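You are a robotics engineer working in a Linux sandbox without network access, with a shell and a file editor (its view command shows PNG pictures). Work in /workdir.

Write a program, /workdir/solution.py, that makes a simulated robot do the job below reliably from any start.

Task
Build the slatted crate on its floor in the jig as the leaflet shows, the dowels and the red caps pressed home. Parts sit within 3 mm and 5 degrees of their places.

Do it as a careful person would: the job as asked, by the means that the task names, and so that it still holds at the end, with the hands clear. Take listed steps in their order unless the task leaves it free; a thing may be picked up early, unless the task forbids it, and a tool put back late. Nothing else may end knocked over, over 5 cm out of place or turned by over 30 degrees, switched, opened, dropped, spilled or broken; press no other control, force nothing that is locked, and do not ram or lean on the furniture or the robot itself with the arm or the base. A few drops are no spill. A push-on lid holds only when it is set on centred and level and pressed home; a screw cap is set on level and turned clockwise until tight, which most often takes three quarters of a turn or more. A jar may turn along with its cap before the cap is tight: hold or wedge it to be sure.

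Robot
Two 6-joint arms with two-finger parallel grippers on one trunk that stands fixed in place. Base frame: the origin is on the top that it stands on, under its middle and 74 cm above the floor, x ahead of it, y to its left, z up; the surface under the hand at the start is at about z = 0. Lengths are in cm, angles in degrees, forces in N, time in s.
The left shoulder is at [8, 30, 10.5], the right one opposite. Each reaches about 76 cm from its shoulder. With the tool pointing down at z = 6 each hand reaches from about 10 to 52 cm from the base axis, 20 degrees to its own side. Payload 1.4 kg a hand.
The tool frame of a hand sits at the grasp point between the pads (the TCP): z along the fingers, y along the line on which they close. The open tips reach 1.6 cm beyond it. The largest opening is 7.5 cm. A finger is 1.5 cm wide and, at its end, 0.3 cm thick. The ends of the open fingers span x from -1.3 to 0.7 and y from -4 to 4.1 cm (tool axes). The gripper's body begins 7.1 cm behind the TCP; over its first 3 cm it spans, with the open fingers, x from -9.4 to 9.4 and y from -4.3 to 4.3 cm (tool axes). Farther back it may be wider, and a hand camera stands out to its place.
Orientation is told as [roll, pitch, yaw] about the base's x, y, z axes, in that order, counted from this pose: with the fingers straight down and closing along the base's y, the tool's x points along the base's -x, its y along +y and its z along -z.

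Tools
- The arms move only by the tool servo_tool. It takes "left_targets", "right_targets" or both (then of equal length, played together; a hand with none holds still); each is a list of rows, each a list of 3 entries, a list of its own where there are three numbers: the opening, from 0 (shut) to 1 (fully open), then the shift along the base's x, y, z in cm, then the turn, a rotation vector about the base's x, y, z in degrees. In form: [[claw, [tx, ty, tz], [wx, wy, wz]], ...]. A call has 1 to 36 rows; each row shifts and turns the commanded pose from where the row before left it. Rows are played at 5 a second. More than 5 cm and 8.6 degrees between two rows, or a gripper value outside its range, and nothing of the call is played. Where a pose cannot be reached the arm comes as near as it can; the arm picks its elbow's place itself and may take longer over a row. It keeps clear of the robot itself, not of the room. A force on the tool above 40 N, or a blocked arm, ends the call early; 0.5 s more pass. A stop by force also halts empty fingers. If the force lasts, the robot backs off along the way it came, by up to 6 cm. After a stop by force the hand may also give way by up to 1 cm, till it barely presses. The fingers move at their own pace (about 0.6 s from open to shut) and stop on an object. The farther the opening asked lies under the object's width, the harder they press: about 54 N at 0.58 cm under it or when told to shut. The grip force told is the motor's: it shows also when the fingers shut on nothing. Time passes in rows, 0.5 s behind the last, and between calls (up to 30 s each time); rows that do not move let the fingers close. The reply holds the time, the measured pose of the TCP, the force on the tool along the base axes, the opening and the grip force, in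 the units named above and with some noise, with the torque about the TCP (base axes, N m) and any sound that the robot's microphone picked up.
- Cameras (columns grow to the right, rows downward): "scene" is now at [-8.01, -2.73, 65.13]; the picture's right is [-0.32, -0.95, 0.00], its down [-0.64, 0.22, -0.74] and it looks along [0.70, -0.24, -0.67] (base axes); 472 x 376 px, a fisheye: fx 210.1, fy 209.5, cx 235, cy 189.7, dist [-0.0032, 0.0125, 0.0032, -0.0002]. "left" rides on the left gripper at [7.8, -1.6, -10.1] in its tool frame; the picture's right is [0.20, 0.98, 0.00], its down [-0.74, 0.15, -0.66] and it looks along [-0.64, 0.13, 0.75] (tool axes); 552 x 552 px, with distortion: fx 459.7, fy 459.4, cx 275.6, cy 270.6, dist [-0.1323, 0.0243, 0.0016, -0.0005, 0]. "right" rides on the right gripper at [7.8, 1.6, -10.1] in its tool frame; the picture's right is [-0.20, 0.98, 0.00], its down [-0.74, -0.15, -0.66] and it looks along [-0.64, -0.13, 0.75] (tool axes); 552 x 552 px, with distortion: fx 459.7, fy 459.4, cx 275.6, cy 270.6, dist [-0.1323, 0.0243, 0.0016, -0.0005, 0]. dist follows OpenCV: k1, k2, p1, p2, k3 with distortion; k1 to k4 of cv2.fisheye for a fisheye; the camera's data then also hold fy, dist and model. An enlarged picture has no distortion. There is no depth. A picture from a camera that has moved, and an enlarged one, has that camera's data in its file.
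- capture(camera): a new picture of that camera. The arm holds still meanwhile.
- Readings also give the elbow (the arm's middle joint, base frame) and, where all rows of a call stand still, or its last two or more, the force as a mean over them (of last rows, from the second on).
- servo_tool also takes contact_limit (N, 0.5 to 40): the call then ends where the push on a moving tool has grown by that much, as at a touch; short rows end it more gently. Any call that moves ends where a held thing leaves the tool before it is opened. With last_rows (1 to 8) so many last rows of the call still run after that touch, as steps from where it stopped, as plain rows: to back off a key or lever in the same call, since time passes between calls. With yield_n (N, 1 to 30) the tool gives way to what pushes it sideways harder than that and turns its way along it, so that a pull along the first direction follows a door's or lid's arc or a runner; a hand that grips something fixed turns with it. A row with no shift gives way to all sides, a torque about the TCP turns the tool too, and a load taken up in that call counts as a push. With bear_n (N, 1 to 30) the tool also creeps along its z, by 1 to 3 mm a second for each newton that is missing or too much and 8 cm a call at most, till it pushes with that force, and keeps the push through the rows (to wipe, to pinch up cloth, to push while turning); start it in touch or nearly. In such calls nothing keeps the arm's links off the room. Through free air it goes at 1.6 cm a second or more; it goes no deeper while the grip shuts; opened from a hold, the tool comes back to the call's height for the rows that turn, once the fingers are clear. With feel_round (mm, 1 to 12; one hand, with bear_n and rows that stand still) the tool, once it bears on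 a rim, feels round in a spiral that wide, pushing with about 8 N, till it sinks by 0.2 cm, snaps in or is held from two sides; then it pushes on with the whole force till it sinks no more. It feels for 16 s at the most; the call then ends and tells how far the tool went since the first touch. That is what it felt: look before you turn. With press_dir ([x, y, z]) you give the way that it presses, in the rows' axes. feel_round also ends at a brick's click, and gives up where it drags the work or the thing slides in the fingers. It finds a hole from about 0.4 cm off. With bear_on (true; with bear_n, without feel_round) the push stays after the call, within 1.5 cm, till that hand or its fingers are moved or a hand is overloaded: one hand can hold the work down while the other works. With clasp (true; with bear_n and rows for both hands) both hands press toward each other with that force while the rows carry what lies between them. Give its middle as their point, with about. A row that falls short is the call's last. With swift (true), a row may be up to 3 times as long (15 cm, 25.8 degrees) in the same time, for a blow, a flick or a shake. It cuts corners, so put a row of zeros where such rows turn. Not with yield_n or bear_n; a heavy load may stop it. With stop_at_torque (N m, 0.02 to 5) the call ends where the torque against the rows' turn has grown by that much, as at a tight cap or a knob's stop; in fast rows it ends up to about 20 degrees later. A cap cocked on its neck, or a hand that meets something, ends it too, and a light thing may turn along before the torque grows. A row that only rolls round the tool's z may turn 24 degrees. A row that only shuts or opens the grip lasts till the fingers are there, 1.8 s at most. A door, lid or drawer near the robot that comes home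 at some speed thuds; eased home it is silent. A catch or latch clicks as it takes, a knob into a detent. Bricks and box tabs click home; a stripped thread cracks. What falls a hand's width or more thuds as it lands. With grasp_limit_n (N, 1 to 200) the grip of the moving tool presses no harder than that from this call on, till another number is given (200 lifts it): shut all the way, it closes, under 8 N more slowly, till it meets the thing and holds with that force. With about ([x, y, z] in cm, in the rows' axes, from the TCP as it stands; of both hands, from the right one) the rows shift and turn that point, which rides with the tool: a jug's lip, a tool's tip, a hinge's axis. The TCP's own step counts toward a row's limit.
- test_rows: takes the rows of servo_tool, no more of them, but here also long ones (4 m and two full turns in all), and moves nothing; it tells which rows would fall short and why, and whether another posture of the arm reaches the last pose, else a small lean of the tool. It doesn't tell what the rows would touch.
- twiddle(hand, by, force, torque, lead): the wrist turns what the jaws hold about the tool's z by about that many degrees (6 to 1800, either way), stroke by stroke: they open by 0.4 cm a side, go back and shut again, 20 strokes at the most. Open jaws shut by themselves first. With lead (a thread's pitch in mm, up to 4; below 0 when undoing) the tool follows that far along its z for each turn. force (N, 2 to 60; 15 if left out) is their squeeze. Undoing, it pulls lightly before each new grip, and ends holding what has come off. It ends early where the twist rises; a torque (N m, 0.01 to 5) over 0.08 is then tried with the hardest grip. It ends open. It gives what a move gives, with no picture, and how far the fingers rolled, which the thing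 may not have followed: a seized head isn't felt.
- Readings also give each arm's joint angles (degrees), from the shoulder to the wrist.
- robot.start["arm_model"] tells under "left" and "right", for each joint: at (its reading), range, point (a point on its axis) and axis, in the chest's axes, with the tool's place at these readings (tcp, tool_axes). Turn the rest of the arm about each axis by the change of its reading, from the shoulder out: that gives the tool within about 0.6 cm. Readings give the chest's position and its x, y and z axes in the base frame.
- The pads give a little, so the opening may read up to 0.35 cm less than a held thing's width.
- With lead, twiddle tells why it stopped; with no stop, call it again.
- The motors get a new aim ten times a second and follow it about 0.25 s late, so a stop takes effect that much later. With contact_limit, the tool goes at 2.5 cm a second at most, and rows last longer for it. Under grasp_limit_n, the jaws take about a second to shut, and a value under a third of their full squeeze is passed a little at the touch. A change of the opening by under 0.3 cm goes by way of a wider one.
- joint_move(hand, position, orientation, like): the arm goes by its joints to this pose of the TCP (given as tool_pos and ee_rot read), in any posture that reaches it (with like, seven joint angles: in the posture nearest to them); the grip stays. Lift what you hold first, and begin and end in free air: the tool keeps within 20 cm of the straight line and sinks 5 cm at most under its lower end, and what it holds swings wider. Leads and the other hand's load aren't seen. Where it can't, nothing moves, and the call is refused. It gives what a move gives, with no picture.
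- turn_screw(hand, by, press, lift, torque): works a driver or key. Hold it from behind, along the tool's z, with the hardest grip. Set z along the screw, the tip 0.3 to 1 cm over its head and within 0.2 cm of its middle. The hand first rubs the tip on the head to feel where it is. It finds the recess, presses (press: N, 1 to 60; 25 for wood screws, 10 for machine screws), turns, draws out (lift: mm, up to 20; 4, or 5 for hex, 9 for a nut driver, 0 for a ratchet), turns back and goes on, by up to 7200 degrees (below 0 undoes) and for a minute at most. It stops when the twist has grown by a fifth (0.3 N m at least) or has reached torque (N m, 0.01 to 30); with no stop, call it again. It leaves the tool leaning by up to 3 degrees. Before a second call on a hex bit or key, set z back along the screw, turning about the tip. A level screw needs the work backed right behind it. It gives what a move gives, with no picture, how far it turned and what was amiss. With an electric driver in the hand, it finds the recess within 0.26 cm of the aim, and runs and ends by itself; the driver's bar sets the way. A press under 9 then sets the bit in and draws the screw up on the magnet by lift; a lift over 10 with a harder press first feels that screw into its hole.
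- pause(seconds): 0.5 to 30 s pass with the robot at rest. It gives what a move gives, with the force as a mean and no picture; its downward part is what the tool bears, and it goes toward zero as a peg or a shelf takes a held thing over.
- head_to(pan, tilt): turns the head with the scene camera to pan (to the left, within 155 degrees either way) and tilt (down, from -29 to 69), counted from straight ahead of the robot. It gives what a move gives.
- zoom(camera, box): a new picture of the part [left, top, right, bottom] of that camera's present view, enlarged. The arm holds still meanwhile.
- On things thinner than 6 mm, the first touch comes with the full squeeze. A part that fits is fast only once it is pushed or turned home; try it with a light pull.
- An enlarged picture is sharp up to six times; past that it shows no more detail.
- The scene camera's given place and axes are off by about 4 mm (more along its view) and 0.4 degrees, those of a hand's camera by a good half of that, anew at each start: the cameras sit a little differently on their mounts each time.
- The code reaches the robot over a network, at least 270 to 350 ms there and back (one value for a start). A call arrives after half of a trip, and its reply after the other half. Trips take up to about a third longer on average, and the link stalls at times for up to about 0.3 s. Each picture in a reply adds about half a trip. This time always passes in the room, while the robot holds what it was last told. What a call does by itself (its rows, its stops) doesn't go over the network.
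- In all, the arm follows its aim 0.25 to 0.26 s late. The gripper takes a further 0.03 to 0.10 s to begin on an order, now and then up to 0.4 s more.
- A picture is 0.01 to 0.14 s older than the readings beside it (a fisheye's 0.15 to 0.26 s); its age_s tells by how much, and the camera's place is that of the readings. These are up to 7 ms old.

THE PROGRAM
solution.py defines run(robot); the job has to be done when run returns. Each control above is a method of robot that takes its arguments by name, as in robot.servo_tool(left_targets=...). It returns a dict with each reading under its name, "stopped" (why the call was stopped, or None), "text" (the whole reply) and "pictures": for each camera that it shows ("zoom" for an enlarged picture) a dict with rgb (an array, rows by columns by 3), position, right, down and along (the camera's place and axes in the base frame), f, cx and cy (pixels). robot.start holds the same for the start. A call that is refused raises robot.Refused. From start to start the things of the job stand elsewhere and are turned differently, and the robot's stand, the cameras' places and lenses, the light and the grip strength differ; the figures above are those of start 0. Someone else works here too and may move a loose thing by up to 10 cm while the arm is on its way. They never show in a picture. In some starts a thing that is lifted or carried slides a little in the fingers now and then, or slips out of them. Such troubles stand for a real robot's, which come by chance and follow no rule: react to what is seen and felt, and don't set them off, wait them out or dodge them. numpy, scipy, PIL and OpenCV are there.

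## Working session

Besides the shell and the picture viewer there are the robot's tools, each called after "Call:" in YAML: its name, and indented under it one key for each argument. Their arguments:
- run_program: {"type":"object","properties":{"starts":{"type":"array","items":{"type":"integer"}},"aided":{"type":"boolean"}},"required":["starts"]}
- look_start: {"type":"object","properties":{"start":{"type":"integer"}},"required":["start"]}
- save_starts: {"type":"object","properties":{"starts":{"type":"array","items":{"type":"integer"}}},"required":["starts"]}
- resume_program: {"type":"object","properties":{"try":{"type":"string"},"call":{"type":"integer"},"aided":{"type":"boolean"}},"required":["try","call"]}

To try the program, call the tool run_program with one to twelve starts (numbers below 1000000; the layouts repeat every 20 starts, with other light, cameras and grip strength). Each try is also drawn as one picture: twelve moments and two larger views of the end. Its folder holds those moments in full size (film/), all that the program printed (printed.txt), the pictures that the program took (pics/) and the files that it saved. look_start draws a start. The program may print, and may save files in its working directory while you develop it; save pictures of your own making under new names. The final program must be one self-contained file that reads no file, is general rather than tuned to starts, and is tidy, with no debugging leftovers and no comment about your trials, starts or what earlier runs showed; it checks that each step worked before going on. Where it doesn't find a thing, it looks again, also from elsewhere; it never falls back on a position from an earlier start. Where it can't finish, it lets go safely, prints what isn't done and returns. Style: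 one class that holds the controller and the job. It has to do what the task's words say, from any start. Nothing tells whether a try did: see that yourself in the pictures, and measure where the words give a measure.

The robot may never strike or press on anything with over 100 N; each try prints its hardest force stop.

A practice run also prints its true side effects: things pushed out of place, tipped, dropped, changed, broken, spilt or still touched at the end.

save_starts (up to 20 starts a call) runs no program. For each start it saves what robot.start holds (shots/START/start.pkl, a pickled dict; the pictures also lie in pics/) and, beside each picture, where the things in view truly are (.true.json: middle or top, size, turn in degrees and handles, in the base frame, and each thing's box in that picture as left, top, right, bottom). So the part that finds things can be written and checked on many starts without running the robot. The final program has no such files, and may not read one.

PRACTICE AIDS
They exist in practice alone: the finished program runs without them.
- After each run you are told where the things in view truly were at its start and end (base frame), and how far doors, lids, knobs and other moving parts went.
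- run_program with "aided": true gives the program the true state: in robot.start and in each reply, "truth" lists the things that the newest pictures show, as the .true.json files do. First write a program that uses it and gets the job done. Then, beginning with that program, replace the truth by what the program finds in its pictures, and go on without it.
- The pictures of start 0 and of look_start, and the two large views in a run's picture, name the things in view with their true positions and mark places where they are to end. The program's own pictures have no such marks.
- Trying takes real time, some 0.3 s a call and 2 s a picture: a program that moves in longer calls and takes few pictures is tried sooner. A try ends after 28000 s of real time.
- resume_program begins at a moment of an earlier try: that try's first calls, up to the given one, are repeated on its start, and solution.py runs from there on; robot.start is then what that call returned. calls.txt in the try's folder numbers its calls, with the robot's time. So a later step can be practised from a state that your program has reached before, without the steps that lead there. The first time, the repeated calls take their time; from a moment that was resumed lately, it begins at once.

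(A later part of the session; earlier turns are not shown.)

```bash
cd /workdir; ls; wc -l src/*
```

```text
a1.py
a2.py
a3.py
a4.py
a5.py
a6.py
all.py
b1.py
b2.py
b3.py
b4.py
b5.py
b6.py
c1.py
c10.py
c11.py
c12.py
c13.py
c14.py
c15.py
c16.py
c17.py
c18.py
c19.py
c2.py
c20.py
c21.py
c22.py
c23.py
c24.py
c25.py
c26.py
c27.py
c3.pkl
c3.py
c30.py
c31.py
c32.py
c33.py
c34.py
c35.py
c36.py
c37.py
c38.py
c39.py
c4.py
c40.py
c41.py
c42.py
c5.py
c6.py
c7.py
c8.py
c9.py
cal.pkl
cal1.py
cal2.pkl
cal3_006_start1.pkl
cal3_006_start41.pkl
cam.py
dev.py
dry.py
e.py
e1.py
e10.py
e2.py
e3.py
e4.py
ed.py
keep_018.py
kin.py
lg.sh
lib.py
lib2.py
mk.py
mv.py
o1.txt
o2.txt
p1.py
pics
rp.py
runs
s19.sh
sdry.sh
shots
solution.py
src
src_018
start0
t1.py
tools.py
v
vv.py
   336 src/a_geo.py
   128 src/b_parts.py
   158 src/c_vis.py
   285 src/d_map.py
   130 src/e_grips.py
   263 src/k_model.py
   195 src/l_move.py
   270 src/m_look.py
   247 src/n_handle.py
    96 src/o_mend.py
   292 src/p_job.py
    79 src/z_dev.py
  2479 total
```

```bash
cd /workdir; cat src/k_model.py src/l_move.py
```

```text
# ---------------------------------------------------------------- the controller and the job

FOOT_TILT = -1.0 * DEG
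OFFSET_SPREAD = np.array([0.45, 0.4, 0.5, 2.6, 1.5, 2.7]) * DEG
SAG = np.array([0, 0.012, 0.0, 0.033, 0.06, 0.07]) * DEG          # per cm of the hand's lever
SAG_SPREAD = np.array([0, 0.006, 0.008, 0.02, 0.025, 0.08]) * DEG
BACKLASH = np.array([-0.16, -0.02, 0, 0, -0.09, -0.04]) * DEG
WOBBLE_SPREAD = np.array([0.09, 0.04, 0.05, 0.09, 0.09, 0.09]) * DEG
LEAST_STEP = np.array([0.04, 0.05, 0.06, 0.08, 0.1, 0.13]) * DEG
COMMAND_SPREAD = np.repeat([0.1, 0.2 * DEG], 3)
JOINT_REACH = np.array([40, 40, 35, 25, 20, 14])                  # about how far each joint swings things
PARKED = np.array([-110, 26, 40, 76, 90, 0]) * DEG
TURNED_IN = np.array([39, 29, 41, 76, 90, 0]) * DEG
CALIBRATION_POSES = [(40, 30, 22, 0, 18), (60, 24, 20, 55, 8), (20, 22, 20, 70, 10),
                     (-5, 20, 20, -75, 5), (10, 33, 21, -45, 22), (-45, 17, 20, 10, -3)]
DETOURS = np.array([[0, -5, 0, 0, 0, 0], [0, -12, 0, 0, 0, 0], [0, -25, 0, 0, 0, 0], [0, -10, 8, 0, 0, 0],
                    [0, -25, 15, 0, 0, 0], [0, -6, -10, 5, 0, 0], [0, -15, -25, 10, 0, 0]]) * DEG
UNCHARTED = balls_at(np.r_[lattice((12, -90, 10), (60, 90, 10), 4), lattice((54, -90, 14), (54, 90, 30), 4)], 3.0)
APPROACHES = [(0, 6.5, 0), (0, 5, 0), (1.5, 5.5, 6), (3, 5, 0), (2, 5, 12), (5, 3, 0), (0, 3.5, 0), (4, 4, 8)]
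LOST = 4                                                          # so many pictures in a row miss a lost part
HOVER, BITE, RAISED, LOWEST_HOLD = 0.27, 0.42, 1.2, 6.2


class CrateBuilder:
    def __init__(self, robot):
        self.robot = robot
        self.reading = robot.start
        self.state, self.covariance = np.zeros(0), np.zeros((0, 0))
        self.frames = []
        self.arms = {hand: self.new_arm(hand) for hand in SIDE}
        self.head = self.new_frame(None, np.eye(4), 0, 0)
        self.head.wide_view = make_view(robot.start["pictures"]["scene"])
        self.head.camera = self.new_frame(self.head, np.eye(4), (0.3, 0.3, 0.5), 0.45 * DEG)
        self.things, self.lost = [], []
        self.floor = None
        self.fixtures = [block((-99, -199, -9), (99, 199, -0.6))]
        self.furniture = stand_balls()
        self.clutter = UNCHARTED
        self.unsafe = None
        self.album, self.chart = [], new_chart()
        self.watcher, self.attempt, self.snaps = None, None, 0
        self.cache = {}
        self.dowels, self.caps = {}, {}
        self.chance = np.random.default_rng(0)

    # ------------------------------------------------------------ the model of the scene

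    def new_state(self, spread, mean=0.0):
        at = slice(len(self.state), len(self.state) + len(spread))
        self.state = np.r_[self.state, mean + np.zeros(len(spread))]
        self.covariance = np.pad(self.covariance, (0, len(spread)))
        self.covariance[at, at] = np.diag(np.square(spread))
        return at

    def new_frame(self, parent, T, shift, angle):
        frame = Record(at=self.new_state(np.zeros(6)), parent=parent, T=T.copy(), hand=None, table=None)
        self.loosen(frame, shift, angle)
        self.frames.append(frame)
        return frame

    def new_arm(self, hand):
        """An arm as it truly stands; under `told` it is as its motors take it to be."""
        start, told = self.told_pose(hand), Record(hand=hand, parent=Record(T=pose(p=FOOT[hand])), offset=0)
        foot = self.new_frame(None, hinge(1, FOOT_TILT, FOOT[hand]), (2, 1, 0.5), (0.25 * DEG, 0.45 * DEG, 0))
        arm = Record(hand=hand, told=told, parent=foot, q=joints_for(told, start), sense=np.zeros(6), command=start,
                     opening=FULL_GAP, gap=FULL_GAP, offset=np.zeros(6), load=None, width=0.0, shunned=[])
        arm.at = self.new_state(np.r_[OFFSET_SPREAD, SAG_SPREAD, np.full(6, 0.04 * DEG), WOBBLE_SPREAD],
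                                np.r_[np.zeros(6), SAG, BACKLASH, np.zeros(6)])
        arm.camera = self.new_frame(arm, CAMERA_MOUNT[hand], (0.15, 0.15, 0.3), 0.22 * DEG)
        self.pin(arm, None, start, 0.15, 10.0)
        return arm

    def new_thing(self, kind, T, shift, angle, parent=None):
        thing = self.new_frame(parent, T, shift, angle)
        thing.shape, thing.fitted, thing.missed, thing.sockets = SHAPES[kind], False, 0, {}
        self.things.append(thing)
        return thing

    def forget(self, thing):
        self.things = [other for other in self.things if other is not thing]
        self.frames = [frame for frame in self.frames if frame is not thing]
        if thing.at.stop == len(self.state):
            rest = slice(thing.at.start)
            self.state, self.covariance = self.state[rest], self.covariance[rest, rest]

    def loosen(self, frame, shift, angle, anew=False, axes=np.eye(3), pivot=ORIGIN):
        """Admits that a frame may have moved this much; anew, it forgets what was known of it."""
        if anew:
            self.covariance[frame.at], self.covariance[:, frame.at] = 0, 0
        root = twist_map(pose(axes, pivot)) * np.r_[shift * np.ones(3), angle * np.ones(3)]
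        self.covariance[frame.at, frame.at] += root @ root.T

    def attach(self, thing, parent, T, shift, angle):
        """From now on the thing rides with this parent, from the pose T in the base frame."""
        thing.parent, thing.T = parent, inverse(self.where(parent)) @ T
        self.loosen(thing, shift, angle, anew=True, axes=T[:3, :3].T)

    def error_map(self, arm, q, sense):
        """How an arm's part of the state adds to its joint readings."""
        links = link_poses(arm, q)
        weight = levers(arm, links, carry(links[6], (-3, 0, -10)))
        return np.c_[np.eye(6), np.diag(weight), np.diag(sense), np.eye(6)]

    def true_joints(self, arm):
        return arm.q + self.error_map(arm, arm.q, arm.sense) @ self.state[arm.at]

    def where(self, frame):
        """The pose of a thing, a camera or an arm's tool in the base frame."""
        if frame is None:
            return np.eye(4)
        if frame.hand:
            return tool_pose(frame, self.true_joints(frame))
        return self.where(frame.parent) @ frame.T

    def sensitivity(self, frame):
        """How that pose moves with each number of the state."""
        W = np.zeros((6, len(self.state)))
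        while frame is not None:
            if frame.hand:
                twists = joint_twists(frame, link_poses(frame, self.true_joints(frame)))
                W[:, frame.at] = twists @ self.error_map(frame, frame.q, frame.sense)
            else:
                W[:, frame.at] = twist_map(self.where(frame))
            frame = frame.parent
        return W

    def relation(self, frame, origin):
        """A frame's pose as seen from another, its sensitivity to the state, and its covariance."""
        T = self.where(frame)
        H = twist_map(inverse(T)) @ (self.sensitivity(frame) - self.sensitivity(origin))
        return inverse(self.where(origin)) @ T, H, H @ self.covariance @ H.T

    def correct(self, fit, H):
        basis, triangle = np.linalg.qr(fit.rows)
        spread = triangle @ H @ self.covariance
        gain = np.linalg.solve(spread @ (triangle @ H).T + np.eye(len(spread)), spread).T
        self.state += gain @ (basis.T @ fit.target)
        self.covariance -= gain @ spread
        self.covariance = (self.covariance + self.covariance.T) / 2
        for frame in self.frames:
            frame.T = frame.T @ small(self.state[frame.at])
            self.state[frame.at] = 0

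    def pin(self, frame, origin, T, shift, angle):
        """Corrects the model by a frame's pose T as seen from another, known within this shift and angle."""
        Y, H, _ = self.relation(frame, origin)
        rows = np.diag(1 / np.repeat([shift, angle], 3))
        self.correct(Record(rows=rows, target=rows @ as_step(inverse(Y) @ T)), H)

    def tie(self, thing, point, dowel):
        """Corrects the model by a dowel running through this point of a thing."""
        Y, H, _ = self.relation(thing, dowel)
        rows = Y[:2, :3] @ np.c_[np.eye(3), np.cross(point, np.eye(3))] / HOLE_PLAY
        self.correct(Record(rows=rows, target=-carry(Y, point)[:2] / HOLE_PLAY), H)

    def note_joints(self, arm, q):
        """Takes new joint readings; the farther the arm went, the less its last wobble tells.

        `sense` tells where each motor stands within its gear's play, from -1 to 1.
        """
        play = np.maximum(-self.state[arm.at][12:18], 0.06 * DEG)
        sense = np.clip(arm.sense + (q - arm.q) / play, -1, 1)
        keep = math.exp(-size(q - arm.q) / (25 * DEG))
        wobble = slice(arm.at.stop - 6, arm.at.stop)
        self.state[wobble] *= keep
        self.covariance[wobble] *= keep
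        self.covariance[:, wobble] *= keep
        shaken = 0.2 * np.minimum(play, size(q - arm.q)) * (1 + np.abs(sense - arm.sense) / 2)
        self.covariance[wobble, wobble] += np.diag((1 - keep ** 2) * WOBBLE_SPREAD ** 2 + shaken ** 2)
        arm.q, arm.sense = q, sense
        arm.offset = self.true_joints(arm) - q

    def told_pose(self, hand):
        R = Rotation.from_euler("xyz", self.reading[hand + "_ee_rot"], degrees=True).as_matrix()
        return pose(R, self.reading[hand + "_tool_pos"]) @ POINT_DOWN

    def robot_screen(self, camera):
        """The arms as a solid, grown enough to cover all that they may hide from this camera."""
        pieces = []
        for hand, arm in self.arms.items():
            links = link_poses(arm, self.true_joints(arm))
            hand_solid = placed(gripper(hand, round(arm.gap, 1)).solid, links[6])
            if camera is arm.camera:
                pieces += [grown(hand_solid[:-2], 0.12), grown(arm_solid(links), 0.8)]
            else:
                pieces += [grown(hand_solid, 0.25), grown(arm_solid(links), 0.8)]
        return np.concatenate(pieces)

    def attend(self, view):
        """Turns to a picture, and frees what was worked out from the last one."""
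        if view.camera is self.head.camera:
            self.head.T = view.told
        if view.cache is not self.cache:
            self.cache.clear()
            self.cache = view.cache

    def solids(self, margin, without=None):
        things = [placed(thing.shape.solid, self.where(thing)) for thing in self.things if thing is not without]
        return grown(np.concatenate(things + self.fixtures), margin)

    def sight(self, view, thing, need=0.25):
        """Corrects the model by what a picture shows of a thing.

        Returns the fit if it was seen, False if it is missing, None if the picture can't tell.
        """
        self.attend(view)
        Y, H, covariance = self.relation(thing, view.camera)
        if not in_frame(view, pixels(view, carry(Y, thing.shape.balls[::5, :3]))).any():
            return None
        screen = placed(np.r_[view.screen, self.solids(0.11, thing)], inverse(self.where(view.camera)))

        def marks_at(Y):
            eye = inverse(Y)[:3, 3]
            marks = shown_marks(view, Y, outline(thing.shape, eye, view.focal[0]), screen)
            return marks[~hidden(thing.shape.solid, eye, marks[:, :3], -0.03)] if thing.shape.edges else marks

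        fit = fit_outline(view, Y, covariance, marks_at)
        if fit is None:
            return None
        seen = fit.support > need + 2 / len(fit.marks) and fit.surprise < 30
        seen = seen and (thing.fitted or ends_agree(thing.shape, fit))
        if seen:
            self.correct(fit, H)
            self.update_view(view)
        view.fits.append((thing, Y, Record(step=fit.step, marks=fit.marks[:, :3].astype(np.float16), hits=fit.hits.astype(np.float16), support=fit.support, surprise=fit.surprise), seen))  #DEV
        return fit if seen else False if len(fit.marks) > 28 else None

    def update_view(self, view):
        T = self.where(view.camera)
        if view.camera.parent.hand:
            view.screen = placed(view.screen, T @ inverse(view.T))
        view.T = T

    def register(self, view):
        """Places a camera roughly, by all things in its picture at once. False if they don't fit."""
        self.attend(view)
        Y, H, covariance = self.relation(self.floor, view.camera)

        def marks_at(Y):
            lines = []
            for thing in self.things:
                T = inverse(self.floor.T) @ self.where(thing)
                lines += [np.c_[carry(T, line[:, :3]), line[:, 3:] @ T[:3, :3].T]
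                          for line in outline(thing.shape, inverse(Y @ T)[:3, 3], view.focal[0])]
            return shown_marks(view, Y, lines, placed(view.screen, inverse(view.T)))

        fit = fit_outline(view, Y, covariance, marks_at)
        if fit is None or fit.support < 0.5 or len(fit.marks) < 80:
            return False
        self.correct(Record(rows=fit.rows / 12, target=fit.target / 12), H)
        self.update_view(view)
        return True

    def sight_fingers(self, view, arm):
        """Places a hand's camera by the tips of its open fingers."""
        Y, H, covariance = self.relation(arm, arm.camera)
        fit = fit_outline(view, Y, covariance, lambda Y: shown_marks(view, Y, finger_outline(), view.screen[:0]))
        if fit.support > 0.4:
            self.correct(fit, H)
            view.T = self.where(view.camera)
            view.screen = self.robot_screen(view.camera)

    # ------------------------------------------------------------ moving the arms

    def ask(self, control, **arguments):
        try:
            reply = getattr(self.robot, control)(**arguments)
        except self.robot.Refused as refusal:
            raise RuntimeError(f"{control} was refused: {refusal}") from None
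        if "left_tool_pos" in reply:
            self.reading = reply
        self.snaps += "snap" in reply["text"]
        return reply

    def read_arm(self, arm):
        q = joints_for(arm.told, self.told_pose(arm.hand))
        self.note_joints(arm, np.delete(self.reading[arm.hand + "_joint angles"], 2) * DEG if q is None else q)
        arm.gap = self.reading[arm.hand + "_finger_gap"]

    def play(self, arm, commands):
        """Sends commanded poses as rows. A call that is cut short is a setback."""
        commands = [T for A, B in zip([arm.command] + commands, commands) for T in straight(A, B, 4.9, 8.4 * DEG)]
        for first in range(0, len(commands), 36):
            poses = [arm.command] + commands[first:first + 36]
            rows = [servo_row(arm.opening, A, B) for A, B in zip(poses, poses[1:])]
            reply = self.ask("servo_tool", **{arm.hand + "_targets": rows})
            self.read_arm(arm)
            arm.command = poses[-1]
            if reply["stopped"] or "approached as far" in reply["text"]:
                arm.command = self.told_pose(arm.hand)
                raise RuntimeError(f"the {arm.hand} arm stopped ({reply['stopped'] or 'out of reach'})")

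    def allows(self, arm, q, gap):
        """Whether the robot lets the arm take a posture; near its own body it is asked."""
        links = link_poses(arm, q)
        solid = np.r_[placed(gripper(arm.hand, gap).solid, links[6]), arm_solid(links)[3:]]
        if min(clearance(solid, stand_balls()), clearance(solid[:-3], own_balls(links)[:-3])) > 4.5:
            return True
        row = servo_row(gap, arm.command, shifted(tool_pose(arm.told, q - arm.offset), -0.3 * EZ))
        return "no clear posture" not in self.ask("test_rows", **{arm.hand + "_targets": [row]})["text"]

    def set_fingers(self, arm, opening):
        arm.opening = min(opening, FULL_GAP)
        self.play(arm, [arm.command] * 2)

    def follow(self, arm, path, learn=0.3):
        """Goes through true joint angles, one set a row, and learns this share of what the tool misses at the end.

        A moving joint is led by its play and friction. One that rests is held in the middle of both.
        """
        last, sense, commands = self.true_joints(arm), np.zeros(6), []
        for q in path:
            going = np.abs(q - last) > LEAST_STEP
            sense, last = np.where(going, np.sign(q - last), sense), np.where(going, q, last)
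            aim = within_stops(arm.told, q - self.error_map(arm, q, sense) @ self.state[arm.at], 0.7 * DEG)
            commands.append(tool_pose(arm.told, aim + FRICTION_LAG * sense))
        self.play(arm, commands + 2 * commands[-1:])
        self.moves.append((arm.hand, len(path), learn, self.n, sense, aim, aim + FRICTION_LAG * sense, arm.q))  #DEV
        links = link_poses(arm.told, arm.q)
        H = np.linalg.inv(twist_map(inverse(links[6])) @ joint_twists(arm, links))[sense != 0] * COMMAND_SPREAD
        miss = H.T @ np.linalg.solve(H @ H.T + (0.03 * DEG) ** 2 * np.eye(len(H)), (arm.q - aim)[sense != 0])
        arm.command = arm.command @ small(learn * COMMAND_SPREAD * miss / max(1, size(miss) / 4))

    def glide(self, arm, T, pace=1.0, learn=0.3):
        """Moves the tool straight to a pose, by about this many cm a row, easing in at the end."""
        poses = straight(self.where(arm), T, pace, 3 * pace * DEG)
        if len(poses) > 1 and pace > 0.5:
            poses[-1:] = straight(poses[-2], T, pace / 2.5)
        path = [joints_for(arm, U) for U in poses]
        if any(q is None or joint_room(arm, q) < -2.5 * DEG for q in path):
            raise RuntimeError(f"the {arm.hand} arm can't get there")
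        self.follow(arm, [eased(arm, q) for q in path], learn)

    def nudge(self, arm, point, target, learn=0.4):
        """Takes a point of the tool frame to a target close by. The soft wrist rests; the stiff joints do it."""
        q = self.true_joints(arm)
        rows = int(size(target - carry(self.where(arm), point)) / 0.3) + 1
        self.follow(arm, np.linspace(q, reaching(arm, q, point, target), rows + 1)[1:], learn)

    def settle(self, arm, point, target, tolerance=0.045):
        for _ in range(5):
            if size((target - carry(self.where(arm), point)) * [1, 1, 0.4]) < tolerance:
                break
            self.nudge(arm, point, target)

    def travel(self, arm, goal, opening=None):
        """Goes to joint angles by a path that is clear of everything, if need be after parking the other arm."""
        opening = arm.opening if opening is None else opening
        gap = arm.gap if arm.load else max(arm.gap, opening)
        self.make_way(arm, [goal])
        stations = self.route(arm, goal, gap)
        if stations is None and goal is not PARKED:
            self.park(self.arms[OTHER[arm.hand]])
            stations = self.route(arm, goal, gap, 60)
        if stations is None:
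            raise RuntimeError(f"no clear path for the {arm.hand} arm")
        path = np.concatenate([np.linspace(a, b, 30, endpoint=False) for a, b in zip(stations, stations[1:])] + [[goal]])
        poses = np.array([tool_pose(arm, q) for q in path])
        steps = np.array([as_step(inverse(A) @ B) for A, B in zip(poses, poses[1:])])
        rows = np.maximum(size(steps[:, :3]) / 3.8, size(steps[:, 3:]) / (6.5 * DEG)) * (1.25 if arm.load else 1)
        passed = np.r_[0, np.cumsum(rows)]
        from_bend = np.abs(passed[1:, None] - rows[:, None] / 2 - passed[::30]).min(1)
        clock = np.r_[0, np.cumsum(rows / np.clip(np.sqrt(from_bend / 2), 0.12, 1))]
        ticks = np.linspace(0, clock[-1], int(clock[-1]) + 2)[1:]
        arm.opening = opening
        self.follow(arm, np.array([np.interp(ticks, clock, angles) for angles in path.T]).T)

    def park(self, arm):
        if not self.is_parked(arm):
            self.travel(arm, PARKED)

    def is_parked(self, arm):
        return size(self.true_joints(arm) - PARKED) < 8 * DEG

    def make_way(self, arm, postures):
        """Parks the other arm if it would be close to this one in any of these postures."""
        other = self.arms[OTHER[arm.hand]]
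        balls = arm_balls(other, link_poses(other, self.true_joints(other)))
        for q in postures:
            links = link_poses(arm, q)
            solid = [arm_solid(links), placed(gripper(arm.hand, FULL_GAP).solid, links[6])]
            solid += [placed(arm.load.shape.solid, links[6] @ arm.load.T)] if arm.load else []
            if clearance(np.concatenate(solid), balls) < 3:
                self.park(other)
                break

    # ------------------------------------------------------------ room to move

    def obstacles(self, *without):
        """Balls on everything that stands on the table, but for these things and what the hands hold."""
        standing = [thing for thing in self.things
                    if not any(thing is other for other in (*without, *(arm.load for arm in self.arms.values())))]
        parts = [carry_balls(self.where(thing), thing.shape.balls) for thing in standing]
        return np.concatenate(parts + [self.furniture, self.clutter])

    def room(self, arm, q, gap, balls, load=None):
        """The least clearance of an arm and its load; parts far from the fingertips count as bigger."""
        links = link_poses(arm, q)
        tool, body, own = links[6], gripper(arm.hand, round(gap, 1)), own_balls(links)
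        offset = balls[:, :3] - carry(tool, (0, 0, -7))
        distance = np.sqrt(np.einsum("ij,ij->i", offset, offset)) - balls[:, 3]
        solid = placed(np.r_[body.solid[:6], grown(body.solid[6:], 0.3)], tool)
        gaps = [carry(tool, body.tips)[:, 2].min() + 0.2, carry(tool, body.bulges)[:, 2].min() - 0.4,
                clearance(solid, np.r_[own, balls[distance < 15]]),
                clearance(arm_solid(links)[2:], balls[(balls[:, 2] > 7.5) & (distance < 45)]) - 0.6]
        if load is not None:
            gaps += [carry(tool @ load.T, load.shape.hull)[:, 2].min() + 0.5,
                     clearance(placed(load.shape.solid, tool @ load.T), np.r_[own, balls[distance < 26]])]
        return min(gaps)

    def posture(self, arm, T, gaps, balls, margin=0.3, load=None):
        """The joint angles for a tool pose, if it is in reach and clear with the fingers at each of these gaps."""
        q = joints_for(arm, T)
        if q is None or joint_room(arm, q) < 2.5 * DEG or any(self.room(arm, q, g, balls, load) < margin for g in gaps):
            return None
        return q

    def route(self, arm, goal, gap, guesses=15):
        """Joint angles to pass through on the shortest clear way; near its ends less room will do."""
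        other = self.arms[OTHER[arm.hand]]
        balls = arm_balls(other, link_poses(other, self.true_joints(other))) + [0, 0, 0, 1]
        balls, start = np.r_[self.obstacles(), balls], self.true_joints(arm)
        ends = [(q, self.room(arm, q, gap, balls, arm.load) - 0.2) for q in (start, goal)]

        def spare_room(q):
            wanted = min([2.0] + [room + 0.07 * size((q - end) * JOINT_REACH) for end, room in ends])
            return self.room(arm, q, gap, balls, arm.load) - wanted

        def clear(a, b):
            length, gone = size((b - a) * JOINT_REACH), 0.0
            while gone < length:
                spare = spare_room(a + (b - a) * gone / length)
                if spare < 0:
                    return False
                gone += 0.7 + 0.7 * min(spare, 3)
            return True

        mix = self.chance.uniform(-0.2, 1.2, (guesses, 1)).clip(0, 1)
        guessed = start + mix * (goal - start) + self.chance.normal((0, -12, -10, 5, 0, 0), 14, (guesses, 6)) * DEG
        between = within_stops(arm, np.r_[start + DETOURS, goal + DETOURS, guessed], 3 * DEG)
        nodes = np.array([start, goal] + [q for q in between if spare_room(q) > 0])
        lengths, checked = size((nodes[:, None] - nodes) * JOINT_REACH) + 8, set()
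        while True:
            distance, onward = dijkstra(lengths, indices=1, return_predecessors=True)
            if np.isinf(distance[0]):
                return None
            way = [0]
            while way[-1] != 1:
                way.append(onward[way[-1]])
            for a, b in zip(way, way[1:]):
                if (a, b) not in checked and not clear(nodes[a], nodes[b]):
                    lengths[a, b] = lengths[b, a] = 0
                    break
                checked.add((a, b))
            else:
                return nodes[way]
```

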